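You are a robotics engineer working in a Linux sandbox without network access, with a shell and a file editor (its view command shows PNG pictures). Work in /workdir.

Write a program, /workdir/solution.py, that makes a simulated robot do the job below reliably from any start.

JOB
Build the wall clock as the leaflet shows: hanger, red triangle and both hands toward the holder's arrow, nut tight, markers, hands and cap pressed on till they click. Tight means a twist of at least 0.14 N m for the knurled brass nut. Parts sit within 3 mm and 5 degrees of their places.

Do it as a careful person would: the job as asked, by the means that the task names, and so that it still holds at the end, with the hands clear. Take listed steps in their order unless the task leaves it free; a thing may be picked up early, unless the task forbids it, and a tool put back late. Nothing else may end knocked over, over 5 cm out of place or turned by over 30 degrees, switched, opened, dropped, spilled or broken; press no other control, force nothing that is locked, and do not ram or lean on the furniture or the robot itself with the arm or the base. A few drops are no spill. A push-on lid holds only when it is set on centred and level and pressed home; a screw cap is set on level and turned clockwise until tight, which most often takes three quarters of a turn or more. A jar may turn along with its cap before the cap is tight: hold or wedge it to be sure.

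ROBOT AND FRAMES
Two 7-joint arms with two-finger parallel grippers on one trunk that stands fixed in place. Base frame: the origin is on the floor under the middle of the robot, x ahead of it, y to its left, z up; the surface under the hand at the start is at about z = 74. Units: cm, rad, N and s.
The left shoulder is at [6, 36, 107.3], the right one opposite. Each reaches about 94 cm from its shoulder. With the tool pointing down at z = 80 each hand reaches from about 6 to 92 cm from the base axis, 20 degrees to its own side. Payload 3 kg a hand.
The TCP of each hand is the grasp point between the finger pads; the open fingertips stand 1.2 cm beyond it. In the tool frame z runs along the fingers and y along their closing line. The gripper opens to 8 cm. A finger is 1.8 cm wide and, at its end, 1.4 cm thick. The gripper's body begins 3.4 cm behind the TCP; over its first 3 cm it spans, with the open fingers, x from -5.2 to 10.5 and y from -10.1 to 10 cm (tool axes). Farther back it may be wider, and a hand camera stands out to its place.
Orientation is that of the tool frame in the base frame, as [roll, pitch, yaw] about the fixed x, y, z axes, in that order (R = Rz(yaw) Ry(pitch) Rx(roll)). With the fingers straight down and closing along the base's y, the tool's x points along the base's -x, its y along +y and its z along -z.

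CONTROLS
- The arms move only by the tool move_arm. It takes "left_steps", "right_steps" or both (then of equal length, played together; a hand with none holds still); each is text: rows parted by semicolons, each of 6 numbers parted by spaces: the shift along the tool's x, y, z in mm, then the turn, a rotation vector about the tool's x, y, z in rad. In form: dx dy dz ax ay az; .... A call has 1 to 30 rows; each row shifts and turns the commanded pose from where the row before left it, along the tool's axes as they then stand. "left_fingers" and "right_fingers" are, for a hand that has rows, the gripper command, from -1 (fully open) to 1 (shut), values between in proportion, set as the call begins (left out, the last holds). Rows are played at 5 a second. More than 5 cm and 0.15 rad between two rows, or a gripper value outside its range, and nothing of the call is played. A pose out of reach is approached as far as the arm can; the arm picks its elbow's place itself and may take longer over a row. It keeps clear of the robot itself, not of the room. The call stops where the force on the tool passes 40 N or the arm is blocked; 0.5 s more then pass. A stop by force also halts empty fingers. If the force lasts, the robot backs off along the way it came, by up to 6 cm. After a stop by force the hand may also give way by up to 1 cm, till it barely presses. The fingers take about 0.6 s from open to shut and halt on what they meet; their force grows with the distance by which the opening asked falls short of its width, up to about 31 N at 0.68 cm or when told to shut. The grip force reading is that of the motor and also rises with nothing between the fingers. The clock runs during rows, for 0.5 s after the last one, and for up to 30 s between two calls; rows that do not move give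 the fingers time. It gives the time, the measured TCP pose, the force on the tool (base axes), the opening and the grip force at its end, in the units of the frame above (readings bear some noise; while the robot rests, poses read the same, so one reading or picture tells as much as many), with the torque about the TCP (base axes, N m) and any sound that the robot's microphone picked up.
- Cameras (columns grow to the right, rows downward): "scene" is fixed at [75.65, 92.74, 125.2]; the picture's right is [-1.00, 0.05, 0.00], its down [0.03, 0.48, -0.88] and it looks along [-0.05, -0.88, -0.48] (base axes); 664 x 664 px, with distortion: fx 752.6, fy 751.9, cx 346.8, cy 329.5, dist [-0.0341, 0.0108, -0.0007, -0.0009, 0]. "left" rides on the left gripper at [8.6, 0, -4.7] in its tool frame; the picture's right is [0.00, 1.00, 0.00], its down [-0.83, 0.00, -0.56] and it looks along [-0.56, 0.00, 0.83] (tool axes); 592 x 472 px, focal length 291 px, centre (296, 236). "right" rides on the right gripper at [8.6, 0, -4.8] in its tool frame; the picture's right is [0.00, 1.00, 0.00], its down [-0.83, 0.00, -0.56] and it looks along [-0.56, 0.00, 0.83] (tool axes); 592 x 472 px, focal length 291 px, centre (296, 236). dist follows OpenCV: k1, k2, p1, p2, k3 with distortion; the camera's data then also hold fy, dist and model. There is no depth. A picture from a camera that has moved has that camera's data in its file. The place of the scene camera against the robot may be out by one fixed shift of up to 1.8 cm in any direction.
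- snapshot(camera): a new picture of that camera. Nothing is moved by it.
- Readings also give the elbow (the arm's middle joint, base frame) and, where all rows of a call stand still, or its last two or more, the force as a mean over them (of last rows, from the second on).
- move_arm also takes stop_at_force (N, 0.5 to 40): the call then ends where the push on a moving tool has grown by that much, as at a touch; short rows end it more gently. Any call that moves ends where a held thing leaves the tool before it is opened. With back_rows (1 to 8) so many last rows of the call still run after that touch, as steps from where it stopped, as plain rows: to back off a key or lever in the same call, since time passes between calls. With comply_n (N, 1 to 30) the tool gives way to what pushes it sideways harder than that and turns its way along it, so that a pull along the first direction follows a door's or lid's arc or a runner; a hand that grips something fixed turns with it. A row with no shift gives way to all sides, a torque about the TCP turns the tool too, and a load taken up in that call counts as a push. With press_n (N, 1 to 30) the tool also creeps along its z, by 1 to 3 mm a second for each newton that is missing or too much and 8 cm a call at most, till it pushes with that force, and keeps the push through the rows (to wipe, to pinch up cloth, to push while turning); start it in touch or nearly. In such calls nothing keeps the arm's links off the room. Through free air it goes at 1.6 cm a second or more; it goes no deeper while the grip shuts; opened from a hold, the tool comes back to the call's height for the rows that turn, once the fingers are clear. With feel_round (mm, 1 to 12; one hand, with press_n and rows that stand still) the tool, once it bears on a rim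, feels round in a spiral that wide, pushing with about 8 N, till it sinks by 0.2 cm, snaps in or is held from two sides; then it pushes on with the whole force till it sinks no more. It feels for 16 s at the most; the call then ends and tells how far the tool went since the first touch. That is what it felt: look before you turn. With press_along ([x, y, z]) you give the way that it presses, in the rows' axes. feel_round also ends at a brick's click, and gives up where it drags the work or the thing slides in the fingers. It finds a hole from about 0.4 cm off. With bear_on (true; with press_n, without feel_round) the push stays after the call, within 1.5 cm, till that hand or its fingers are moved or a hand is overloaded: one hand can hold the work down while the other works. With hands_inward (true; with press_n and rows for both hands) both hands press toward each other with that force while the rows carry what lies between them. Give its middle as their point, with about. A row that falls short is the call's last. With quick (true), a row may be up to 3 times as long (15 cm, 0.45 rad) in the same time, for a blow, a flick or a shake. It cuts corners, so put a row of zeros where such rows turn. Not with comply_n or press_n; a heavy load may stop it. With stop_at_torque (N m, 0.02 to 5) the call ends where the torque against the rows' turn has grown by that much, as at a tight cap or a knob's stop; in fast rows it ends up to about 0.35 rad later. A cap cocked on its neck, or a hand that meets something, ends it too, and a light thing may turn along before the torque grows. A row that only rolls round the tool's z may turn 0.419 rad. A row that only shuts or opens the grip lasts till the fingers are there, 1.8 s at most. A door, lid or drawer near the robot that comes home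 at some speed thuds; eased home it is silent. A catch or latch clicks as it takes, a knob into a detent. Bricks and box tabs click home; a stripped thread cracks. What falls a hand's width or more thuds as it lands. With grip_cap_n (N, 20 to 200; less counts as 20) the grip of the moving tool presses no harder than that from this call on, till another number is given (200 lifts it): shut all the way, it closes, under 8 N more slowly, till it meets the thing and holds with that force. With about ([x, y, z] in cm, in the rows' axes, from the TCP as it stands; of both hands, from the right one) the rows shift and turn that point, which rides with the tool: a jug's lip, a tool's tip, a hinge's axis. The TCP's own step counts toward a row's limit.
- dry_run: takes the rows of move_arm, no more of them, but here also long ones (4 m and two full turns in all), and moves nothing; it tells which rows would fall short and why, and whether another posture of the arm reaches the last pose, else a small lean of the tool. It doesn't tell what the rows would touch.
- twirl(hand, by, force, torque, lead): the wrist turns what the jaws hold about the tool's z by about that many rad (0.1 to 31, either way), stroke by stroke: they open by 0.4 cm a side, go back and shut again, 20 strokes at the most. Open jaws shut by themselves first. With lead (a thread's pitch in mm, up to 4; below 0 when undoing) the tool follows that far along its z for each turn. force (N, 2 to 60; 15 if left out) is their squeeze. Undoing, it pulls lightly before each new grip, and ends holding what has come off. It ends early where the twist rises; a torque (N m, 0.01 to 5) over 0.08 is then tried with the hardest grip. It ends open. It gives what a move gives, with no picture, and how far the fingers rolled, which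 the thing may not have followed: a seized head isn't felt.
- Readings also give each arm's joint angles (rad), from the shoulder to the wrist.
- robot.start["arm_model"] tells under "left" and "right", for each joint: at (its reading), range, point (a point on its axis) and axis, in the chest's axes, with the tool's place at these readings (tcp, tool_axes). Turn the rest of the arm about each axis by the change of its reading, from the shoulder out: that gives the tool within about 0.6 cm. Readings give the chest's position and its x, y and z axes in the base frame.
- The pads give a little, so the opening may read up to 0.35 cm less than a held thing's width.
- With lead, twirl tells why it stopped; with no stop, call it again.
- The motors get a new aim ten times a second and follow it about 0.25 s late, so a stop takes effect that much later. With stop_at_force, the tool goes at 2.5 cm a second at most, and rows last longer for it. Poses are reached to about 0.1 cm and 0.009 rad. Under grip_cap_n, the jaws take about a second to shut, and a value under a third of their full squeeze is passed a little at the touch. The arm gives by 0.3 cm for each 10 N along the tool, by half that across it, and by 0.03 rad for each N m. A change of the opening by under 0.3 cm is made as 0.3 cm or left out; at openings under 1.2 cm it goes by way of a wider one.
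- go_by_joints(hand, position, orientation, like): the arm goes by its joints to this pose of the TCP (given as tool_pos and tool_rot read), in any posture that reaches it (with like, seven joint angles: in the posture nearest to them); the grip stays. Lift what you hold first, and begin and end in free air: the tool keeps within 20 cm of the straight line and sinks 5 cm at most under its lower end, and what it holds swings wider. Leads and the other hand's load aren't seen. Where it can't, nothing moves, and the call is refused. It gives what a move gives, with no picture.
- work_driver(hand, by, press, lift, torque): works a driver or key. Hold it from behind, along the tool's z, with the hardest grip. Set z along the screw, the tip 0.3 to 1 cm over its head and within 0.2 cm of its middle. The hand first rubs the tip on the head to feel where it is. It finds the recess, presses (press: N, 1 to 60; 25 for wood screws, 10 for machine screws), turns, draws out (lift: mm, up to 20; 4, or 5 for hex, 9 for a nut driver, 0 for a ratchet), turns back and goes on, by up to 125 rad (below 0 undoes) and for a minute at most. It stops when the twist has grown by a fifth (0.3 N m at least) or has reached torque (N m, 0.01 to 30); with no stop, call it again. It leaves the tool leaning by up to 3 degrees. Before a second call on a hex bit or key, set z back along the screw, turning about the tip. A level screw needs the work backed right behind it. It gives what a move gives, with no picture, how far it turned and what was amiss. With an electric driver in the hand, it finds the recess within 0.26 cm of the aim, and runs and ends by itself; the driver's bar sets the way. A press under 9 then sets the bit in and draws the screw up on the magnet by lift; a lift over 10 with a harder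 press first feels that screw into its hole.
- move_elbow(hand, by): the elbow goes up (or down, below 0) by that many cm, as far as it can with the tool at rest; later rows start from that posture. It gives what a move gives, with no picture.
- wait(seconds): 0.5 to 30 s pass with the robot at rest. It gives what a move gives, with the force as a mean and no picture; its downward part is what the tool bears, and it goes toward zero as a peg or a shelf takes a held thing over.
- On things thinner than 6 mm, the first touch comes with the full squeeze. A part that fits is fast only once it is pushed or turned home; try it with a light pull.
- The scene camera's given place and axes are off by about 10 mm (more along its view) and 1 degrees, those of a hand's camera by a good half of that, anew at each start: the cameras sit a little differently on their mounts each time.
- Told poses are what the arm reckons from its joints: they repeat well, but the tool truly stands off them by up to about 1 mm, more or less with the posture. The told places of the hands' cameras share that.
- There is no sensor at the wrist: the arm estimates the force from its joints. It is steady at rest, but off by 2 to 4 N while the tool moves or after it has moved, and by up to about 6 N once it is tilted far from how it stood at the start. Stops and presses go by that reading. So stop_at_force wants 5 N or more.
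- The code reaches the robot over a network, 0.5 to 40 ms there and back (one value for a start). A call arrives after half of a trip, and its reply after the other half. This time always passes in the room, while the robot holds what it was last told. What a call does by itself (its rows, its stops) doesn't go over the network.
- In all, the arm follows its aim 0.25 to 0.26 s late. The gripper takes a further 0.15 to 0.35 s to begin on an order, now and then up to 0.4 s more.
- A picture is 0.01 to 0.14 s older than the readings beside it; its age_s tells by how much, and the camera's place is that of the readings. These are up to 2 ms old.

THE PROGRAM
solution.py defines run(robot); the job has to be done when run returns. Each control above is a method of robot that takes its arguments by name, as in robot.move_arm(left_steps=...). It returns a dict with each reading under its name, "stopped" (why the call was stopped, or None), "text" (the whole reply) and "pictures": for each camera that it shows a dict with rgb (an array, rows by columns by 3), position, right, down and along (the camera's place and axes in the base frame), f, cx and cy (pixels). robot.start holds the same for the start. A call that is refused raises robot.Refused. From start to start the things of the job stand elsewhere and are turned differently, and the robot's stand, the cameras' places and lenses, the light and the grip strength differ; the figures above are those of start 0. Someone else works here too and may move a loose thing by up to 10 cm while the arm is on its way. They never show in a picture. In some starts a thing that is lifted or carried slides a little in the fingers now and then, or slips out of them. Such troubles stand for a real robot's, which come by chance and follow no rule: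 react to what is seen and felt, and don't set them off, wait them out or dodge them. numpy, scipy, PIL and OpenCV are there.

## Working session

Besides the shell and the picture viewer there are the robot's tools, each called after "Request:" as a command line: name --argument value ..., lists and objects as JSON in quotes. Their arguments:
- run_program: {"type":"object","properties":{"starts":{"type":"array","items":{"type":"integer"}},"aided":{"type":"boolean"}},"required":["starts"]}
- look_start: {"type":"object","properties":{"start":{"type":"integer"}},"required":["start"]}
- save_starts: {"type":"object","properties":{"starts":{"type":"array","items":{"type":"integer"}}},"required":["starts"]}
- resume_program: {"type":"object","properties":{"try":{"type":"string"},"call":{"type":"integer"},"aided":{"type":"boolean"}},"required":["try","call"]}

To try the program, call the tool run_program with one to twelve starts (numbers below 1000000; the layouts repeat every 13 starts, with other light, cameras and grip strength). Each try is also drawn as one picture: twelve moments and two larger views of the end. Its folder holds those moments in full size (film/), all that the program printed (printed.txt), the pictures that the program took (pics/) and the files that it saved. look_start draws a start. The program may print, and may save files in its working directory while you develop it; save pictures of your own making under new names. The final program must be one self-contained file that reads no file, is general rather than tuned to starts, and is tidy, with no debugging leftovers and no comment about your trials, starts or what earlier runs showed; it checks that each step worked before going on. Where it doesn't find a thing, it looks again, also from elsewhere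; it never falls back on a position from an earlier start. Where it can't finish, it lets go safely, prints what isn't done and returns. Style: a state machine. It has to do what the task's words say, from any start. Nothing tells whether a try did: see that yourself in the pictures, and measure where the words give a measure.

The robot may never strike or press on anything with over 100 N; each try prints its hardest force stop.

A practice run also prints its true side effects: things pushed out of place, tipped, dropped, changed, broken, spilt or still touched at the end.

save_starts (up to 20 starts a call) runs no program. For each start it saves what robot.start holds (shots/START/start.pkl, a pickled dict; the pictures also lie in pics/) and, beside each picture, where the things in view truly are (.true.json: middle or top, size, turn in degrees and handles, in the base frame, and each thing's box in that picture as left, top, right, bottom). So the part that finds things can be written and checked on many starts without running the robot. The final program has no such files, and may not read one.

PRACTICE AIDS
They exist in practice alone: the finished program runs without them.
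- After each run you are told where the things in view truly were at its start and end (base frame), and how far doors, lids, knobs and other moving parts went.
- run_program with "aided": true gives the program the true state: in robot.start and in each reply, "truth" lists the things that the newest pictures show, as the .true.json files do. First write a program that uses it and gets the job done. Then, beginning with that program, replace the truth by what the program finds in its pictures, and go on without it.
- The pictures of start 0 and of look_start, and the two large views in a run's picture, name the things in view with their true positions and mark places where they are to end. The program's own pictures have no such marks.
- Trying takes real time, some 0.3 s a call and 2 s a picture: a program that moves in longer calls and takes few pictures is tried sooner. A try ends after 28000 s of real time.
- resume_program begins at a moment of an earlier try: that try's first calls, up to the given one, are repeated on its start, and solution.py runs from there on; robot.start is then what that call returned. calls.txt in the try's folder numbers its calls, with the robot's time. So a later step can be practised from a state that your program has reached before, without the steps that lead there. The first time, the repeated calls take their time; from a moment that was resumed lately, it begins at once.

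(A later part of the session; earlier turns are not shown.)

```bash
cd /workdir && sed -n 1,300p src/p8*.py
```

```text
# -------------------------------------------------------------------------- the state machine

# Views of the holder for calibration: azimuth from the arm's own, distance, lean, roll, aside.
CALIBRATION_VIEWS = {
    "left": [(-0.3, 22, 0.35, 0.3, 0), (0, 24, 0.8, 0, -0.2), (0, 20, 0.4, 0, 0), (0, 28, 0.1, 0, 0),
             (0.8, 22, 0.3, 0, 0), (1.6, 22, 0.5, 0, 0), (1.6, 25, 0.1, -0.2, 0), (2.4, 24, 0, 0.2, 0),
             (3.14, 22, -0.2, 0, 0), (3.14, 28, 0, 0, 0)],
    "right": [(0.3, 22, 0.45, -0.3, 0), (0, 24, 0.8, 0, -0.2), (0, 20, 0.4, 0, 0), (0, 28, 0.4, 0, 0),
              (-0.8, 22, 0.4, 0.2, 0), (-1.6, 25, 0.1, 0.3, 0), (-2.4, 26, -0.2, 0.2, 0),
              (-3.14, 25, -0.35, 0, 0), (-3.14, 28, -0.2, 0, 0)]}
OVERVIEWS = {"left": [(64, 34), (70, 46), (70, 22)], "right": [(66, -10), (68, -24), (62, 2)]}
RASTER = [np.array([x, y, 0.0]) for y in (4, -18, 26, -40, 48) for x in (62, 82)]
PECKS = [(0, 0), (0, 0), (0.06, 0), (-0.03, 0.05), (-0.03, -0.05), (-0.1, 0), (0.05, -0.09), (0.05, 0.09)]
NUT_STROKE, FREE_THREAD = 4.3, 28.0
PATIENCE = 9                              # troubles that one step may have


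class State(Enum):
    """Each state is the method of Job with that name; it returns the state that follows."""
    CALIBRATE = "calibrate"
    SURVEY = "survey"
    FIND_PART = "find_part"
    PICK_PART = "pick_part"
    CARRY_PART = "carry_part"
    FIT_PART = "fit_part"
    CHECK_PART = "check_part"
    CHECK_MOVEMENT = "check_movement"
    LAY_DOWN = "lay_down"
    PRESS_MARKERS = "press_markers"
    LIFT_DIAL = "lift_dial"
    SEAT_DIAL = "seat_dial"
    PUT_BACK_DIAL = "put_back_dial"
    CHECK_DIAL = "check_dial"
    TURN_DIAL = "turn_dial"
    RUN_DOWN_NUT = "run_down_nut"
    TIGHTEN_NUT = "tighten_nut"
    INSPECT = "inspect"
    RECOVER = "recover"
    NEXT_STEP = "next_step"
    DONE = "done"


@dataclass
class Step:
    """A step of the leaflet, the state that takes it up, and what is known while it lasts."""
    name: str
    state: State
    part: Part = None
    troubles: int = 0
    hints: tuple = ()                     # where its part was last seen, the latest first
    tried: tuple = ()                     # the hand's poses in the grasps so far
    askew: np.ndarray = None              # the part's pose where it sits badly on its seat
    holes: list = None                    # that the part may go to
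    hole: int = None                      # that it is going to
    azimuth: float = 0.0                  # of the hand that sets it on
    clicked: bool = False


def leaflet():
    def put(part):
        return [Step(part.name, State.FIND_PART, part) for _ in part.holes]

    return [Step("finding the holder", State.CALIBRATE), Step("finding the parts", State.SURVEY),
            *put(MOVEMENT), *put(SPACER), Step("dial", State.LIFT_DIAL),
            *put(WASHER), *put(NUT), Step("running the nut down", State.RUN_DOWN_NUT),
            Step("aligning the dial", State.CHECK_DIAL), Step("tightening the nut", State.TIGHTEN_NUT),
            *put(GOLD), Step("pressing the gold markers", State.PRESS_MARKERS),
            *put(WHITE), Step("pressing the white markers", State.PRESS_MARKERS),
            *put(HOUR), *put(MINUTE), *put(CAP), Step("last inspection", State.INSPECT)]


class Job:
    def __init__(self, robot):
        self.link = Link(robot)
        self.arms = self.left, self.right = Arm(self.link, "left"), Arm(self.link, "right")
        self.left.other, self.right.other = self.right, self.left
        self.bench = Bench()
        self.steps = leaflet()
        self.stale = True                 # the stock has to be looked at anew
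        self.grasp = None                 # the latest that was planned
        self.hold = None                  # of the part in a hand
        self.cradle = self.first_cradle = None        # while the dial is carried, and as it was lifted
        self.unpressed = []               # (marker, hole) of those that have not clicked yet
        self.nut_turned = 0.0

    @property
    def step(self):
        return self.steps[0]

    def run(self, state=State.CALIBRATE):
        troubles = (Trouble, self.link.robot.Refused)
        while state is not State.DONE:
            try:
                state = getattr(self, state.value)()
            except troubles as trouble:
                print(f"{self.step.name}: {trouble}")
                self.step.troubles += 1
                state = State.RECOVER if self.step.troubles <= PATIENCE + 3 else State.DONE
        for arm in self.arms:
            with suppress(*troubles):
                arm.withdraw()
                arm.park()
        print("not done: " + ", ".join(step.name for step in self.steps) if self.steps else "the clock is built")

    def next_step(self):
        self.steps.pop(0)
        return self.step.state if self.steps else State.DONE

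    def again(self):
        return self.step.state if self.step.troubles <= PATIENCE else State.DONE

    def recover(self):
        """Gets the hands safe after trouble, and decides where to go on."""
        step, hold = self.step, self.hold
        self.stale = True
        if self.cradle is not None:
            return State.SEAT_DIAL if step.troubles % 3 and step.troubles <= PATIENCE else State.PUT_BACK_DIAL
        if hold is not None and hold.firm:
            hold.arm.rise(1.5)
            hold.arm.unbend()
            return State.CARRY_PART if step.troubles % 3 and step.troubles <= PATIENCE else State.LAY_DOWN
        if hold is not None:
            step.hints, self.hold = (hold.pose, *step.hints[:1]), None
            if step.holes and step.troubles <= PATIENCE and gap(hold.pose, self.bench.seat(step.part, step.hole)) < 1.5:
                hold.arm.rise(4)
                return State.CHECK_MOVEMENT if step.part is MOVEMENT else State.CHECK_PART
        for arm in self.arms:
            arm.withdraw()
            arm.unbend()
        return self.again()

    # ------------------------------------------------------------------------------- looking

    def overviews(self, arm):
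        """Views from high above the table, each from another place."""
        for x, y in OVERVIEWS[arm.side]:
            arm.alone().travel(arm.viewpoint((x, y, 0), 44, 0), opening=8)
            yield arm.look()

    def search(self, arm, finder, top):
        """Looks for a thing with a top of that height till finder(view, near, radius) sees it."""
        sightings = (finder(view, view.middle(top), 30) for view in self.overviews(arm))
        return next((pose for pose in sightings if pose is not None), None)

    def close_views(self, arm, place, distance):
        """Two views of a place, from above and at a slant."""
        room, views = self.bench.room(), []
        for turn, lean in ((0, 0.6), (0.9 * arm.sign, 0.1)):
            pose = arm.viewpoint(place, distance, arm.outward(place) + turn, lean)
            arm.alone().travel(moved(pose, up=max(0, room.headroom(hand_balls(pose, 8), 2))), opening=8)
            views.append(arm.look())
        return views

    def calibrate(self):
        """Finds the holder with each arm, and from it how the arm's camera sits."""
        for arm in self.arms:
            holder = self.search(arm, find_holder, HOLDER_TOP)
            if holder is None:
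                raise Trouble("the holder is not in sight")
            mount, holder[2], views = np.r_[0, 0, holder[2] - HOLDER_TOP, 0, 0, 0], HOLDER_TOP, []
            for k, (azimuth, distance, *slant) in enumerate(CALIBRATION_VIEWS[arm.side]):
                arm.go(arm.viewpoint(holder, distance, arm.outward(holder) + azimuth, *slant),
                       opening=(8, 5.5, 3, 1.5)[k % 4], rest=4)
                views.append(arm.look())
            mount, holder, support = calibrate(views, holder, mount + arm.mount)
            if support < 0.7:
                raise Trouble(f"the {arm.side} camera could not be calibrated")
            if arm is self.left:
                self.bench.holder = level((*holder[:2], HOLDER_TOP), holder[5])
            arm.mount, arm.shift = mount, arm.shift + (self.bench.holder - holder)[:3]
        return State.NEXT_STEP

    def survey(self):
        for tray in (BOARD, BLOCK):
            if tray not in self.bench.trays:
                self.survey_trays(tray)
        return State.NEXT_STEP

    def survey_dial(self):
        dial, bench = self.search(self.left, find_dial, DIAL_STAND), self.bench
        if dial is None:
            raise Trouble("the dial is not in sight on its stand")
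        bench.stand = dial if bench.dial is None else moved(bench.stand, (dial - bench.dial)[:3])
        bench.dial = dial

    def survey_movement(self):
        self.survey_dial()
        self.bench.stock[MOVEMENT] = []
        pose = self.search(self.left, find_movement, 0)
        pose = None if pose is None else self.examine(self.left, MOVEMENT, pose)
        self.bench.stock[MOVEMENT] = [] if pose is None else [pose]

    def survey_trays(self, wanted):
        for view in self.overviews(self.right):
            if wanted in [tray for tray in (BOARD, BLOCK) if self.bench.take_stock(view, tray)]:
                return
        raise Trouble(f"the {wanted.name} is not in sight")

    def search_stray(self, part):
        """Looks for a part that is not in its place: first where it was last seen, then all over."""
        trays = [pose for tray, pose in self.bench.trays.items() if tray is part.tray]
        for spot in (*self.step.hints, *self.step.hints[:1], *trays, *RASTER):
            spot = np.r_[spot[:2], 0]
            arm = min(self.arms, key=lambda arm: gap(arm.shoulder, spot))
            arm.alone().travel(arm.viewpoint(spot - 3 * heading(arm.outward(spot)), 26, arm.outward(spot)), opening=8)
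            for suspect in self.bench.suspects(arm.look(), part, spot)[:3]:
                pose = self.examine(arm, part, suspect)
                if pose is not None:
                    return pose
        self.step.troubles += 3
        raise Trouble(f"the {part.name} is nowhere in sight")

    def examine(self, arm, part, place):
        """The pose of a loose part near a place, if a close look shows one."""
        views = self.close_views(arm, place, 14 + 2 * part.extent)
        pose, score = self.bench.find_stray(views, part, place, 1.5, fine=True)
        if score > 0.25 and part is MOVEMENT:
            pose = face_hanger(views, pose)
        if score <= 0.25 or pose is None:
            return None
        pose, support = measure(views, part, pose)
        return pose if support > 0.6 else None

    # ---------------------------------------------------------------- the parts that are pinched

    def seats(self):
        return {hole: self.bench.seat(self.step.part, hole) for hole in self.step.holes}

    def find_part(self):
        step, part, bench = self.step, self.step.part, self.bench
        pose, step.askew = step.askew, None
        step.holes = [hole for hole in part.holes if hole not in bench.filled]
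        if pose is None and (self.stale or part not in bench.stock):
            if part is MOVEMENT:
                self.survey_movement()
            else:
                self.survey_trays(part.tray)
            self.stale = False
        if pose is None and len(bench.stock[part]) >= len(step.holes):
            pose, step.holes = bench.stock[part][0], step.holes[:1]
        elif pose is None:
            pose = self.search_stray(part)
        step.hole, step.clicked = step.holes[0], False
        step.hints = (pose, *step.hints[:1])
        arms = self.arms if part is MOVEMENT else self.arms[::-1]
        self.grasp = choose_grasp(bench.room(without=pose), arms, part, pose, self.seats(), step.tried)
        step.tried += (self.grasp.hand,)
        return State.PICK_PART

    def pick_part(self):
        grasp, part, arm = self.grasp, self.step.part, self.grasp.hold.arm
        arm.alone().travel(moved(grasp.hand, grasp.way, up=3), opening=grasp.opening)
        views, spread = [arm.look()], (0.2, 0.2, 0.03, 0, 0, 0.1 * bool(part.blade))
        pose, support = fit(views, part.shape, grasp.pose, spread)
        if support < 0.7:
            pose, score = scan(views, part, [grasp.pose], 1.0)
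            if score < 0.2 or gap(pose, grasp.pose) > 0.7:
                raise Trouble(f"the {part.name} is no longer where it was")
        arm.go(moved(grasp.hand, grasp.way + (pose - grasp.pose)[:3]), step=1.5, rest=2)
        views.append(arm.look())
        pose, support = fit(views, part.shape, pose, spread)
        if support < 0.35:
            raise Trouble(f"the {part.name} is no longer where it was")
        hand = moved(grasp.hand, (pose - grasp.pose)[:3])
        if grasp.grazing:
            arm.approach(moved(hand, up=0.3))
            arm.sink(0.7, 5)
        else:
            arm.approach(hand)
        arm.grip(opening=grasp.hold.width - 0.38 if part is SPACER else 0)      # rubber has to stay round
        self.hold = Hold(arm, part, grasp.hold.width, arm.pose, pose)
        self.bench.stock[part] = [other for other in self.bench.stock[part] if other is not grasp.pose]
        self.hold.check()
        arm.go(moved(arm.pose, grasp.way), step=1)
        self.hold.check()
        return State.CARRY_PART

    def aim(self, height, aside=(0, 0)):
        """The hand's pose that holds the part at a height above its seat."""
        seat = self.bench.seat(self.step.part, self.step.hole)
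        return self.hold.hand_for(moved(seat, (*aside, height)), self.step.azimuth)

    def take_aim(self, height, aside=(0, 0)):
        """Measures the held part and its seat in one picture, and lines them up."""
        hold, lean = self.hold, self.hold.lean
        view = hold.arm.look()
        hold.look(view)
        self.bench.sight(view)
        if abs(hold.lean - lean) > 0.2:
            raise Trouble(f"the {hold.part.name} has turned in the fingers")
        hold.arm.go(self.aim(height, aside), step=0.8, rest=2)

    def above_seat(self):
        self.hold.check()
        return self.hold.pose[2] - self.bench.seat(self.step.part, self.step.hole)[2]

    def carry_part(self):
        step, hold, room = self.step, self.hold, self.bench.room()
        for hole, hand in islice(placements(room, hold, self.seats()), 6):
            if hold.arm.could_go(moved(hand, up=4), hand):
```

```bash
cd /workdir && sed -n 301,600p src/p8*.py; cat src/dev.py
```

```text
                step.hole, step.azimuth = hole, hand[3]
                hold.arm.go(*low_route(room, hold, self.aim(step.part.entry + 2)), step=2.5, rest=2)
                for height in (0.5, 0.25):
                    self.take_aim(step.part.entry + height)
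                return State.FIT_PART
        return State.LAY_DOWN

    def fit_part(self):
        """Lowers the part.  Where it catches, one with a bore feels round; another is tried beside the spot."""
        step, part, hold, arm = self.step, self.step.part, self.hold, self.hold.arm
        idle, self.link.sounds = arm.load, ""
        goal, enough = part.sink
        bored = not (part.pin or part.body)
        for k, aside in enumerate(PECKS[:4] if bored else PECKS):
            if k and bored:
                arm.feel(0.25, 8)
            elif k:
                hold.sag(np.clip(self.above_seat() - part.entry, 0, 0.5))
                arm.rise(0.4)
                self.take_aim(self.above_seat() - 0.1, aside)
            if self.above_seat() >= enough:
                arm.sink(self.above_seat() - goal)
            if self.above_seat() < max(enough, goal + 0.2):
                break
        else:
            raise Trouble(f"the {part.name} does not go on")
        if part.clicks and part.blade and not self.link.clicked():
            hold.look(arm.look())
            if abs(wrap(hold.pose[5] - self.bench.seat(part)[5])) > 0.04:
                raise Trouble(f"the {part.name} has turned in the fingers")
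        if part.clicks:
            arm.press(idle, 26)
        step.clicked = self.link.clicked()
        arm.ease(idle)
        hold.release()
        self.hold = None
        arm.rise(part.entry + 2.5)
        return State.CHECK_MOVEMENT if part is MOVEMENT else State.CHECK_PART

    def check_part(self):
        step, part, bench, arm = self.step, self.step.part, self.bench, self.grasp.hold.arm
        view = arm.look()
        bench.sight(view)
        pose = find_on_seat([view], part, bench.seat(part, step.hole))
        if pose is None:
            views = self.close_views(arm, bench.seat(part, step.hole), 17)
            bench.sight(views[0])
            pose = find_on_seat(views, part, bench.seat(part, step.hole), anyhow=True)
        seat = bench.seat(part, step.hole)
        if pose is None:
            step.hints = (seat, *step.hints[:1])
            raise Trouble(f"the {part.name} is not on its seat")
        if not step.clicked and (part.clicks or pose[2] - seat[2] > part.resting + 0.45 or tilt_of(pose) > 0.2):
            step.askew = pose
            raise Trouble(f"the {part.name} is not down on its seat")
        if part.blade and abs(wrap(pose[5] - bench.holder[5])) > np.radians(5):
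            print(f"not done: the {part.name} has clicked on askew")
        if bench.dial_on:
            bench.fitted.append((part, step.hole))
        if part.pin and not step.clicked:
            self.unpressed.append((part, step.hole))
        return State.NEXT_STEP

    def check_movement(self):
        seat = self.bench.seat(MOVEMENT)
        views = self.close_views(self.grasp.hold.arm, seat, 21)
        pose, support = fit(views, IN_POCKET, seat, (0.3, 0.3, 0.3, 0.05, 0.05, 0.1), ROUGH)
        if support < 0.5 or gap(pose, seat) > 0.3 or pose[2] > seat[2] + 0.3 or tilt_of(pose) > 0.06:
            self.step.hints = (seat, *self.step.hints[:1])
            raise Trouble("the movement is not down in its pocket")
        self.bench.movement = level((*pose[:2], POCKET_FLOOR), pose[5])
        return State.NEXT_STEP

    def lay_down(self):
        """Lays the held part on the table, to take it anew."""
        hold, room = self.hold, self.bench.room()
        hand = resting_place(room, hold)
        hold.arm.go(*low_route(room, hold, moved(hand, up=1.5)), step=2.5, rest=2)
        hold.arm.sink(1.55)
        self.step.hints = (hold.pose, *self.step.hints[:1])
        hold.release()
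        self.hold = None
        hold.arm.rise(4)
        self.step.troubles += 1
        return self.again()

    def press_markers(self):
        """Presses the markers home with a fingertip, each till it clicks."""
        arm, bench = self.left.alone(), self.bench
        arm.travel(arm.viewpoint(bench.dial, 20, arm.outward(bench.dial), 0.35), opening=0, grip_cap_n=FULL_GRIP)
        if not bench.sight(arm.look()):
            raise Trouble("the dial is not on its seat")
        while self.unpressed:
            part, hole = self.unpressed[0]
            seat = bench.seat(part, hole)
            touch = hand_pose(seat[:3] + (part.height + tip_depth(0)) * UP, arm.outward(seat))
            arm.travel(moved(touch, up=1.2), above=9.3)
            idle, self.link.sounds = arm.load, ""
            if not arm.sink(1.7, 8) or arm.pose[2] > touch[2] + 0.45:
                bench.fitted.remove(self.unpressed.pop(0))
                self.step.troubles += 1
                self.steps.insert(0, Step(part.name, State.FIND_PART, part, hints=(seat,)))
                raise Trouble("it is not down in its hole")
            clicked = arm.press(idle, 28)
            arm.rise(1.5)
            if not clicked and self.step.troubles % 3 < 2:    # silent under three such pushes, it was home before
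                raise Trouble("a marker did not click")
            self.step.troubles += not clicked
            self.unpressed.pop(0)
        return State.NEXT_STEP

    # ------------------------------------------------------------------------------ the dial

    def reach_under_rim(self, arm, cradle, slack):
        hand, bench = cradle.pose(arm, slack), self.bench
        arm.travel(moved(hand, up=5), above=9.5, opening=cradle.OPENINGS[arm.side])
        if gap(sight_dial(arm, bench.dial), bench.dial) > 1.2:
            raise Trouble("the dial is no longer where it was")
        arm.approach(hand, 0.5)

    def lift_dial(self):
        left, right, bench = self.left, self.right, self.bench
        if bench.dial_on:
            return State.CHECK_DIAL
        self.survey_dial()
        left.go(left.viewpoint(moved(bench.dial, (-3, 0, 0)), 24, np.pi / 2))
        bench.dial = sight_dial(left, bench.dial)
        push, cradle = dial_grasp(self.arms, bench.dial, bench.dial_turn())
        self.reach_under_rim(right.alone(), cradle, 0.2 if push.any() else 1.5)
        if push.any():
            toward = push / np.linalg.norm(push)
            start = left.wound(hand_pose(bench.dial[:3] - 11.5 * toward, bearing(toward)))
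            left.travel(moved(start, up=4), above=9.5, opening=4)
            left.approach(start, 0.5)
            left.go(moved(start, push + 1.33 * toward), step=0.25)
            left.go(moved(start, push), step=1)
            bench.dial = moved(bench.dial, push)
        self.reach_under_rim(left, cradle, 1.5)
        dial = cradle.look(bench.dial)
        cradle.middle, bench.dial = dial[:3], level(dial, dial[5])
        self.cradle, self.first_cradle = cradle, copy(cradle)
        cradle.move(cradle.poses(up=-0.3), step=0.4)
        return State.SEAT_DIAL

    def shift_dial(self, shift, line, lean=Cradle.LEAN, **options):
        bench, cradle = self.bench, self.cradle
        bench.dial = level(bench.dial[:3] + shift, bench.dial[5] + line - cradle.line)
        cradle.sweep(cradle.middle + shift, line, lean, **options)

    def raise_dial(self):
        cradle = self.cradle
        self.shift_dial((DIAL_STAND + 3 - cradle.middle[2]) * UP, cradle.line, cradle.lean, step=0.5)

    def seat_dial(self):
        """Threads the dial onto the shaft, looking at it before each of the shaft's steps."""
        bench, cradle = self.bench, self.cradle
        self.raise_dial()
        if cradle.look(bench.dial)[2] < bench.dial[2] - 1:
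            raise Trouble("the dial did not come up")
        self.shift_dial(np.r_[(bench.movement - bench.dial)[:2], 0], np.clip(cradle.line + bench.dial_turn(), *SEATED_LINES))
        for underside in (SHAFT_TIP + 0.8, SHAFT_TIP + 0.3, SHAFT_SLEEVE + 0.3, SHAFT_BRASS + 0.3, SHAFT_BRASS - 0.8):
            bench.dial = seen = cradle.look(bench.dial)
            cradle.seesaw += 0.6 * DIAL_RADIUS * thing_axes(seen)[:, 2] @ heading(cradle.line)
            self.shift_dial(bench.movement[:3] + underside * UP - on(seen, -DIAL_THICK * UP),
                            np.clip(cradle.line + bench.dial_turn(), *SEATED_LINES), step=0.3, stop_at_force=14)
        if cradle.look(bench.dial)[2] > bench.dial[2] + 0.4:
            raise Trouble("the dial has caught on the shaft")
        bench.dial[2], bench.dial_on, self.cradle = DIAL_SEAT, True, None
        cradle.set_down(DIAL_SEAT)
        cradle.leave()
        return State.CHECK_DIAL

    def put_back_dial(self):
        cradle, first = self.cradle, self.first_cradle
        self.raise_dial()
        self.shift_dial(np.r_[(first.middle - cradle.middle)[:2], 0], first.line, first.lean)
        self.bench.dial[2], self.cradle = DIAL_STAND, None
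        cradle.set_down(DIAL_STAND)
        cradle.leave()
        return self.again()

    def check_dial(self):
        arm, bench = self.left.alone(), self.bench
        arm.travel(arm.viewpoint(bench.dial, 20, arm.pose[3], 0.2))
        dial, support = fit([arm.look()], dial_shape(), bench.dial, (0.5, 0.5, 0.5, 0.05, 0.05, 0.2), (12,) + ROUGH)
        if support < 0.45 or dial[2] > DIAL_SEAT + 0.3 or gap(dial, bench.movement) > 0.4:
            raise Trouble("the dial is not down on the shaft")
        bench.dial = level((*dial[:2], DIAL_SEAT), dial[5])
        return State.NEXT_STEP if abs(bench.dial_turn()) < 0.025 else State.TURN_DIAL

    def turn_dial(self):
        """Turns the dial on the shaft, stroke by stroke, till its triangle points at the arrow."""
        bench, cradle = self.bench, Cradle(self.arms, self.bench.dial, SEATED_LINES.mean())
        for arm in self.arms:
            self.reach_under_rim(arm, cradle, 1.5)
        for _ in range(22):
            bench.dial[5] = cradle.look(bench.dial)[5]
            turn = np.clip(bench.dial_turn(), -np.ptp(SEATED_LINES), np.ptp(SEATED_LINES))
            if abs(turn) < 0.014:
                cradle.leave()
                return State.CHECK_DIAL
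            cradle.line = SEATED_LINES.mean() - turn / 2
            cradle.move(cradle.poses(1.2, 0.1), step=1)
            cradle.settle((0.1, 0), (0.1, 0.5))
            cradle.line += turn
            bench.dial[5] += turn
            cradle.settle((0.1, 0.5))
            cradle.set_down(DIAL_SEAT)
        raise Trouble("the dial does not turn")

    # -------------------------------------------------------------------------------- the nut

    def reach_for_nut(self):
        """Brings the left hand over the nut; returns its pose round it, wound fully back."""
        arm, bench = self.left.alone(), self.bench
        azimuth = arm.outward(bench.dial) + 4.8
        arm.travel(hand_pose(bench.dial[:3] + 6.5 * UP, azimuth), opening=3.2)
        if not bench.sight(arm.look()):
            raise Trouble("the dial is not on its seat")
        return hand_pose(bench.dial[:3] + (0.4 + tip_depth(0)) * UP, azimuth)

    def take_nut(self, hand, force):
        arm = self.left
        arm.twist(arm.pose[3] - hand[3], 0.41)
        arm.approach(hand, 0.6)
        arm.grip(force)
        if not 1.7 < arm.opening < 2.4:
            raise Trouble("the nut is not between the fingers")

    def run_down_nut(self):
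        """Spins the nut down the thread till about a turn is left."""
        arm, hand = self.left, self.reach_for_nut()
        while self.nut_turned < FREE_THREAD:
            self.take_nut(hand, SOFT_GRIP)
            arm.twist(NUT_STROKE, 0.3)
            arm.open(3.2)
            self.nut_turned += NUT_STROKE
        arm.rise(5)
        return State.NEXT_STEP

    def tighten_nut(self):
        arm, hand, tight = self.left, self.reach_for_nut(), False
        for _ in range(8):
            self.take_nut(hand, SOFT_GRIP)
            arm.twist(NUT_STROKE - 0.6, 0.2, stop_at_torque=0.2)
            tight = self.wrench(arm)
            arm.open(3.2)
            if tight:
                break
        arm.rise(5)
        if not (tight and self.bench.sight(arm.look())):
            raise Trouble("the nut does not come tight")
        if abs(wrap(self.bench.dial[5] - self.bench.holder[5] + POCKET_PLAY)) > 0.047:
            self.take_nut(hand - [0, 0, 0, 2.5, 0, 0], FULL_GRIP)
            arm.twist(-2.5, 0.2)
            self.steps.insert(0, Step("aligning the dial", State.CHECK_DIAL))
            self.steps[1].troubles += 3
            raise Trouble("it has turned along with the nut")
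        return State.NEXT_STEP

    def wrench(self, arm):
        """Turns the nut on with the full grip; it is tight once it resists and pries the jaws apart."""
        arm.grip()
        openings, twists = [arm.opening], []
        for _ in range(9):
            arm.twist(0.12, 0.12)
            openings.append(arm.opening)
            twists.append(arm.reading("wrist_torque")[2])
            if openings[-1] > min(openings) + 0.05 and max(twists) > 0.2:
                return True
        return False

    def inspect(self):
        """Looks over the finished clock."""
        bench = self.bench
        views = self.close_views(self.arms[self.step.troubles % 2], bench.dial, 22)
        if not bench.sight(views[0]) or abs(wrap(bench.dial[5] - bench.holder[5])) > np.radians(5):
            raise Trouble("the dial does not point at the arrow")
        for part, hole in bench.fitted:
            if part.pin or part in (MINUTE, CAP):
                pose = find_on_seat(views, part, bench.seat(part, hole))
                if pose is None or abs(wrap(pose[5] - bench.holder[5])) > np.radians(5):
                    raise Trouble(f"a {part.name} is not in its place")
        return State.NEXT_STEP


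def run(robot):
    Job(robot).run()


# ============================================================ development harness
import pickle, base64, traceback, sys
np.set_printoptions(precision=2, suppress=True, linewidth=200)
_LOG = open('log.txt', 'w')
_N = {'calls': 0, 'pics': 0, 'truth': None}
_print = print
_SEEN = {}
VERBOSE = False
def HOOK(job, name): return None
def log(*a):
    _LOG.write(' '.join(str(x) for x in a) + '\n'); _LOG.flush()
def print(*a):
    log('PRINT', *a); _print(*[str(x)[:150] for x in a])
def _deg(p): return np.r_[p[:3], np.degrees(p[3:])]
class _Robot:
    def __init__(s, r): s.r = r; s.start = r.start; s.Refused = r.Refused; s.last = r.start
    def move_arm(s, **k):
        r = s.r.move_arm(**k); _N['calls'] += 1; s.last = r
        o = {a: (np.round(b, 2) if not isinstance(b, str) else b) for a, b in k.items() if not a.endswith('steps') and a != 'press_along'}
        for h in ('left', 'right'):
            if h + '_steps' in k:
                log('   #%d' % _N['calls'], h[0], k[h + '_steps'].count(';') + 1, np.array(r[h + '_tool_pos']) - 74 * UP, 'F', np.array(r[h + '_wrist_force']), 'tz', r[h + '_wrist_torque'][2], 'op', r[h + '_opening'], r[h + '_grasp_force'],
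                    *['%s=%s' % (a.replace('_fingers', ''), b) for a, b in o.items()], *(['STOP ' + r['stopped'][:130]] if r['stopped'] else []), *(['HEARD ' + str(r['heard'])] if r.get('heard') else []),
                    *[str(v) for a, v in r.items() if 'first touch' in a], *([np.array(r[h + '_joint angles']), np.degrees(Rotation.from_euler('xyz', r[h + '_tool_rot']).as_euler('zyx'))] if VERBOSE else []), *['SHORT ' + l[:110] for l in r['text'].split('\n') if 'short' in l][:1])
        return r
    def snapshot(s, **k):
        r = s.r.snapshot(**k); _N['calls'] += 1; _N['truth'] = r.get('truth'); return r
    def __getattr__(s, n):
        def f(**k):
            r = getattr(s.r, n)(**k); _N['calls'] += 1; log('   #%d' % _N['calls'], n, r['text'][:170] if n == 'dry_run' else r['stopped']); return r
        return f
_follow = Link.follow
def follow(self, paths, *a, **k):
    r = _follow(self, paths, *a, **k)
    if len(paths) == 1 and k.get('step', 9) < 0.9:
        for arm, ps in paths.items(): log('      err', _deg(arm.pose - ps[-1]))
    return r
Link.follow = follow
_look = Arm.look
def look(self):
    v = _look(self); _N['pics'] += 1; v.n = _N['pics']
    d = dict(v.__dict__); d['rgb'] = np.round(v.rgb * v.white).astype(np.uint8); d['truth'] = _N['truth']; d.pop('free')
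    ok, d['rgb'] = cv2.imencode('.png', d['rgb'][..., ::-1])
    pickle.dump(d, open('v%03d.pkl' % v.n, 'wb'))
    log('   LOOK v%03d' % v.n, self.side, _deg(v.hand))
    for t in _N['truth'] or []:
        L = _SEEN.setdefault(t['name'], [])
        if not any(np.linalg.norm(np.subtract(c, t['centre'])) < 0.6 for c in L):
            if v.n > 23 or L and 'marker' not in t['name']: log('   MOVED', t['name'], t['centre'], t['yaw'], t['tilt'])
            L.append(t['centre'])
    return v
Arm.look = look
_fit = fit
_FITS = []
def fit(views, shape, pose, spread, *a, **k):
    p, s = _fit(views, shape, pose, spread, *a, **k)
    who = sys._getframe(1).f_code.co_name
    _FITS.append(([v.n for v in views], who, shape.__dict__, p))
    t = ''
    if _N['truth']:
        T = min(_N['truth'], key=lambda t: gap(t['centre'], p))
        if gap(T['centre'], p) < 1.5: t = 'T %s %s %s %s' % (T['name'].split()[-1], T['centre'], T['yaw'], T['tilt'])
    if who != 'measure':
        log('   FIT', who, [v.n for v in views], _deg(p), 'd', _deg(p - pose), '%.2f' % s, t)
    return p, s
def _T(p):
    if not _N['truth']: return ''
    T = min(_N['truth'], key=lambda t: gap(t['centre'], p))
    return 'T %s %s %s %s' % (T['name'].split()[-1], T['centre'], T['yaw'], T['tilt']) if gap(T['centre'], p) < 2.5 else ''
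_measure = measure
def measure(views, part, pose):
    p, s = _measure(views, part, pose); log('   MEAS', [v.n for v in views], _deg(p), 'd', _deg(p - pose), '%.2f' % s, _T(p)); return p, s
_scan = scan
def scan(views, part, poses, radius):
    p, s = _scan(views, part, poses, radius); who = sys._getframe(1).f_code.co_name
    if who != 'find_stock' and (radius < 3 or s > 0.15): log('   SCAN', who, [v.n for v in views], _deg(p), '%.2f' % s, _T(p))
    return p, s
_choose = choose_grasp
def choose_grasp(room, arms, part, pose, seats, tried):
    import time; t = time.process_time()
    g = _choose(room, arms, part, pose, seats, tried)
    log('   GRASP', g.hold.arm.side, _deg(g.hand), 'lean after %.2f' % g.hold.lean, 'w', g.hold.width, g.opening, g.way, 'cpu %.1f' % (time.process_time() - t)); return g
_cal = calibrate
def calibrate(*a):
    m, h, s = _cal(*a); log('   CAL', _deg(m), _deg(h), '%.2f' % s); return m, h, s
def _wrap(name):
    f = getattr(Job, name)
    def g(self):
        log('STATE', name, self.step.name, 'call', _N['calls'], 't', self.link.reply['t'])
        r, rep = self.link.robot, self.link.reply
        self.link.robot = None; self.link.reply = {k: v for k, v in rep.items() if k not in ('pictures', 'truth', 'arm_model')}
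        import io
        class P(pickle.Pickler):
            def persistent_id(s, o):
                if isinstance(o, (Part, Tray)): return ('part', o.name)
                if isinstance(o, State): return ('state', o.name)
                if isinstance(o, type) and o.__name__ in ('Job', 'Arm', 'Link', 'Hold', 'Step', 'Bench', 'Cradle', 'Grasp'): return ('cls', o.__name__)
        b = io.BytesIO()
        try:
            P(b).dump((name, dict(_N, truth=None), self)); open('state%04d.pkl' % _N['calls'], 'wb').write(b.getvalue())
        except Exception as e: log('nopickle', e)
        self.link.robot, self.link.reply = r, rep
        if STOP and STOP in name + ' ' + self.step.name: return State.DONE
        return HOOK(self, name) or f(self)
    setattr(Job, name, g)
for _s in State:
    if _s.value not in ('done', 'next_step'): _wrap(_s.value)
def run(robot):
    import io
    r = _Robot(robot)
    try:
        if RESUME:
            class U(pickle.Unpickler):
                def persistent_load(s, i):
                    if i[0] == 'part': return [p for p in globals().values() if isinstance(p, (Part, Tray)) and p.name == i[1]][0]
                    return State[i[1]] if i[0] == 'state' else globals()[i[1]]
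            name, n, job = U(io.BytesIO(base64.b64decode(RESUME))).load()
            _N.update(n); fresh = Job(r)
            for k, v in fresh.__dict__.items(): job.__dict__.setdefault(k, v)
            job.link.robot = r; job.run(State(name))
        else: Job(r).run()
    except Exception:
        log(traceback.format_exc()); _print(traceback.format_exc()[-600:])
    pickle.dump(_FITS, open('fits.pkl', 'wb'))
```

```bash
cd /workdir && cat tmp/ed.py; cat tmp/h.py; echo ------; cat tmp/b5.py; echo -----; cat tmp/b6.py; echo ----; cat tmp/b4.py; ls runs | tail -30; nproc
```

```text
def sub(f,a,b,n=1):
    import glob
    f=glob.glob('/workdir/src/'+f+'*.py')[0]
    s=open(f).read(); assert a in s,(f,a); open(f,'w').write(s.replace(a,b) if n==0 else s.replace(a,b,n))
def between(f,a,b,new):
    import glob
    f=glob.glob('/workdir/src/'+f+'*.py')[0]
    s=open(f).read(); i=s.index(a); j=s.index(b,i+1) if b else len(s); open(f,'w').write(s[:i]+new+s[j:])
import glob,pickle,sys,time,types
import numpy as np, cv2
np.set_printoptions(precision=3,suppress=True,linewidth=170)
NF=globals().get('NF',9)
SRC=''.join(open(f).read() for f in sorted(glob.glob('/workdir/src/p*.py'))[:NF])
exec(compile(SRC,'clock','exec'))
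def old(f,white=None,mount=np.zeros(6)):
    d=pickle.load(open(f,'rb')); h=d['cam']; L=d['last']
    if white is None: white=table_colour(d['pic']['rgb'])
    v=View(d['pic'],None,L[h+'_opening'],white,mount); v.truth={t['name']:t for t in d.get('truth',[])}; v.white=white; v.d=d
    return v
def draw(v,items,crop=None,S=2,mask=False,gain=1.):
    im=np.clip(v.rgb*130*gain,0,255)
    if mask: im=im*(0.6+.4*v.free[...,None])+[0,60,0]*(1-v.free[...,None])
    im=cv2.resize(im.astype(np.uint8),None,fx=S,fy=S,interpolation=cv2.INTER_CUBIC)
    for sh,p in items:
        _,px,_=visible_outline(v,sh,p)
        for q in px: cv2.circle(im,tuple(np.round(((q+.5)*S-.5)*4).astype(int)),4,(0,255,0),-1,cv2.LINE_AA,2)
    if crop is not None:
        c=(v.project(crop[0][:3])*S).astype(int); r=int(crop[1]*S); im=cv2.copyMakeBorder(im,2000,2000,2000,2000,0)[2000+c[1]-r:2000+c[1]+r,2000+c[0]-r:2000+c[0]+r]
    return im
def save(ims,cols,f='/workdir/tmp/a.png'):
    H=max(i.shape[0] for i in ims);W=max(i.shape[1] for i in ims); rows=(len(ims)+cols-1)//cols
    M=np.zeros((rows*H,cols*W,3),np.uint8)
    for k,i in enumerate(ims): M[k//cols*H:k//cols*H+i.shape[0],k%cols*W:k%cols*W+i.shape[1]]=i
    cv2.imwrite(f,M[...,::-1])
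def rdir(run):
    a=str(run).split('.'); return sorted(glob.glob('/workdir/runs/%03d_%s'%(int(a[0]),'start'+a[1] if a[1:] else '*')))[0]
def ld(run,n):
    d=pickle.load(open(rdir(run)+'/v%03d.pkl'%n,'rb'))
    v=View.__new__(View); v.__dict__.update(d); v.rgb=cv2.imdecode(d['rgb'],1)[...,::-1].astype(np.float32)/v.white; v.offset=(v.told_eye-v.hand[:3])@hand_axes(*v.hand[3:]); v.free=v._beside_fingers(); return v
def fits(run):
    out=[]
    for ns,who,sd,p in pickle.load(open(rdir(run)+'/fits.pkl','rb')):
        s=Shape(); s.__dict__.update(sd); out.append((ns,who,s,p))
    return out
def deg(p): return np.r_[p[:3],np.degrees(p[3:])]
def pfit(views,make,par,pose,spread,pspread,reach=(3,2,1.5,1.5),frozen=False):
    """fit shape parameters as well"""
    par=np.array(par,float); pose=np.array(pose,float); sp=np.r_[spread,pspread]; lo=sp>0; x0=np.r_[pose,par]; x=x0.copy()
    for r in reach:
        S=[]; sh=make(*x[6:])
        for v in views:
            axes=thing_axes(x[:6]); eye=(v.eye-x[:3])@axes
            pts,tan=sh.outline(eye); px,n=v.across(on(x[:6],pts),tan@axes.T); ok=v.sees(px)
            e,f=v.edges(px,n,r,sh.tint); S.append((v,eye,ok&f,e,n,len(pts)))
        def res(c):
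            x[lo]=x0[lo]+c*sp[lo]; sh=make(*x[6:]); o=[]
            for v,eye,ok,e,n,L in S:
                pts,_=sh.outline(eye)
                o.append(((v.project(on(x[:6],pts))-e)*n).sum(1)[ok] if len(pts)==L else np.zeros(ok.sum()))
            return np.r_[softened(np.concatenate(o),0.7),c]
        R=least_squares(res,(x-x0)[lo]/sp[lo]); m=res(R.x)
    return x[:6],x[6:],np.sqrt((m**2).mean()),len(m)
def state(run,call=None,view=None):
    """the pickled job at a call (or the last one before a view was taken)"""
    import io,re
    if view is not None:
        for l in open(rdir(run)+'/log.txt'):
            m=re.match(r'STATE.* call (\d+)',l)
            if m: call=int(m[1])
            if 'LOOK v%03d'%view in l: break
    class U(pickle.Unpickler):
        def persistent_load(s,i):
            if i[0]=='part': return [p for p in globals().values() if isinstance(p,(Part,Tray)) and p.name==i[1]][0]
            return State[i[1]] if i[0]=='state' else globals()[i[1]]
    return U(open(rdir(run)+'/state%04d.pkl'%call,'rb')).load()[2]
------
exec(open('tmp/h.py').read())
def short(p): return '(%.1f %.1f %.1f t%d)'%(*p[:3],np.degrees(tilt_of(p)))
for run,n,part,spot in (('31.14',148,WHITE,(66.6,-7.6)),('31.19',137,WHITE,(71.5,33.1)),('31.19',144,WHITE,(60,-12)),('31.19',67,NUT,(76.9,-2.8)),('31.19',193,MINUTE,None),('33.14',158,WHITE,(67,6)),('33.14',281,MINUTE,(76,-2)),('33.14',269,HOUR,(82,48)),('33.14',89,GOLD,(70,-1)),('33.19',168,WHITE,(79,18))):
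    b=state(run,view=n).bench; v=ld(run,n)
    spot=np.r_[spot,0] if spot else v.middle(0)
    t=time.process_time()
    found=[s for x,y in product((-9,-3,3,9),repeat=2) for s in b.strays([v],part,spot+(x,y,0),3.3)[:1]]
    found=sorted(found,key=lambda x:-x[1])
    found=[x for k,x in enumerate(found) if all(gap(x[0],o[0])>1.5 for o in found[:k])]
    print(run,n,part.name,'%.1fs'%(time.process_time()-t),*['%s %.2f'%(short(p),s) for p,s in found[:4]])
for run,ns,part,spot in (('33.14',(90,91),GOLD,(69.5,-4.6)),('33.14',(159,160),WHITE,(67.2,-3.3)),('33.14',(238,239),WHITE,(67.2,-3.3)),('33.14',(282,283),MINUTE,(77.3,-5.4)),('33.14',(270,271),HOUR,(80.8,43.6)),('33.16',(260,261),WHITE,(66.8,-30.4)),('33.19',(234,235),WHITE,(71.9,33.3)),('33.19',(229,230),WHITE,(72.2,31.2)),('31.14',(149,150),WHITE,(66.6,-7.6)),('33.19',(209,210),WHITE,(91.9,-11.2)),('33.19',(169,170),WHITE,(72.4,26.7)),('33.19',(171,172),WHITE,(80.4,10.8)),('33.14',(284,285),MINUTE,(71.5,-12))):
    b=state(run,view=ns[0]).bench; vs=[ld(run,n) for n in ns]; t=time.process_time()
    C=b.strays(vs,part,np.r_[spot,0],1.5,True)[:4]
    M=[measure(vs,part,p) for p,s in C]
    print(run,ns,part.name,'%.1fs'%(time.process_time()-t))
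    for (p,s),(q,u) in zip(C,M): print('      ',short(p),'%.2f'%s,'->',short(q),'%.2f'%u,'%.2f'%scan(vs,part,[q],0.01)[1])
-----
exec(open('tmp/h.py').read())
import re
new=Plan.scores
def old(self,pose):
    points, tangents = self.part.shape.outline((self.eye - pose[:3]) @ thing_axes(pose))
    spots = self.laid(on(pose, points))
    along = self.laid(on(pose, points + 0.01 * tangents)) - spots
    across = np.round(np.arctan2(along[:, 0], -along[:, 1]) * 8 / np.pi).astype(int) % 8
    return self.mean(across, spots) * np.minimum(1, 1.4 * self.mean(-2, self.laid(on(pose, self.part.skin))))
S={}
for r in ('30.17','31.14','31.16','31.18','31.19','31.21'):
    F=fits(r)
    for ns,who,sh,p in F:
        if who=='find_board' and abs(np.abs(sh.points).max()-12.5)<.1:
            tray=BOARD if abs(np.abs(sh.points[:,1]).max()-5.5)<.1 else BLOCK
            if ns[0]>45: continue
            v=ld(r,ns[0]); res=[]
            for f in (old,new):
                Plan.scores=f
                ways=[{part:[scan([v],part,[level(pl,w[5])],0.4)[1] for pl in on(w,part.slots)] for part in SMALL_PARTS if part.tray is tray} for w in (p,p+[0,0,0,0,0,np.pi])]
                ways.sort(key=lambda w:-sum(sum(x) for x in w.values()))
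                for part in ways[0]:
                    S.setdefault((part.name,'stock',f.__name__),[]).extend(ways[0][part])
                    S.setdefault((part.name,'wrong',f.__name__),[]).extend(ways[1][part])
        if who=='find_on_seat' and len(ns)==1:
            part=min(SMALL_PARTS,key=lambda q:abs(q.seat-p[2])+(len(q.shape.points)!=len(sh.points))+abs(np.abs(q.shape.points).max()-np.abs(sh.points).max()))
            for f in (old,new):
                Plan.scores=f
                S.setdefault((part.name,'seat',f.__name__),[]).append(scan([ld(r,ns[0])],part,[p],0.1)[1])
for k in sorted(S): print(k,len(S[k]),np.percentile(S[k],[0,10,50,100]).round(2))
----
exec(open('tmp/h.py').read())
for r in ('30.17','31.14','31.15','31.16','31.18','31.19','31.21'):
    F=fits(r)
    M=[f for f in F if f[1]=='measure' and len(f[0])==2][0]
    vs=[ld(r,n) for n in M[0]]
    p,s=measure(vs,MOVEMENT,M[3]+[.05,.05,0,0,0,.03])
    P=[f for f in F if f[1]=='pick_part'][0]
    print(r,deg(p),'%.2f'%s, 'scan %.2f'%scan(vs,MOVEMENT,[p],0.5)[1], 'pick', fit([ld(r,26)],MOVEMENT.shape,p,(0.2, 0.2, 0.03, 0, 0, 0.1))[1], fit([ld(r,26),ld(r,27)],MOVEMENT.shape,p,(0.2, 0.2, 0.03, 0, 0, 0.1))[1],'%.2f'%scan([ld(r,26)],MOVEMENT,[p],1)[1])
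021_start0
022_start0
023_start0
024_start0
025_start0
026_start0
027_start14
027_start15
027_start16
027_start17
027_start18
027_start19
027_start20
027_start21
028_start0
029_start17
030_start17
031_start14
031_start15
031_start16
031_start18
031_start19
031_start21
032_start19
033_start14
033_start15
033_start16
033_start18
033_start19
034_start16
2
```

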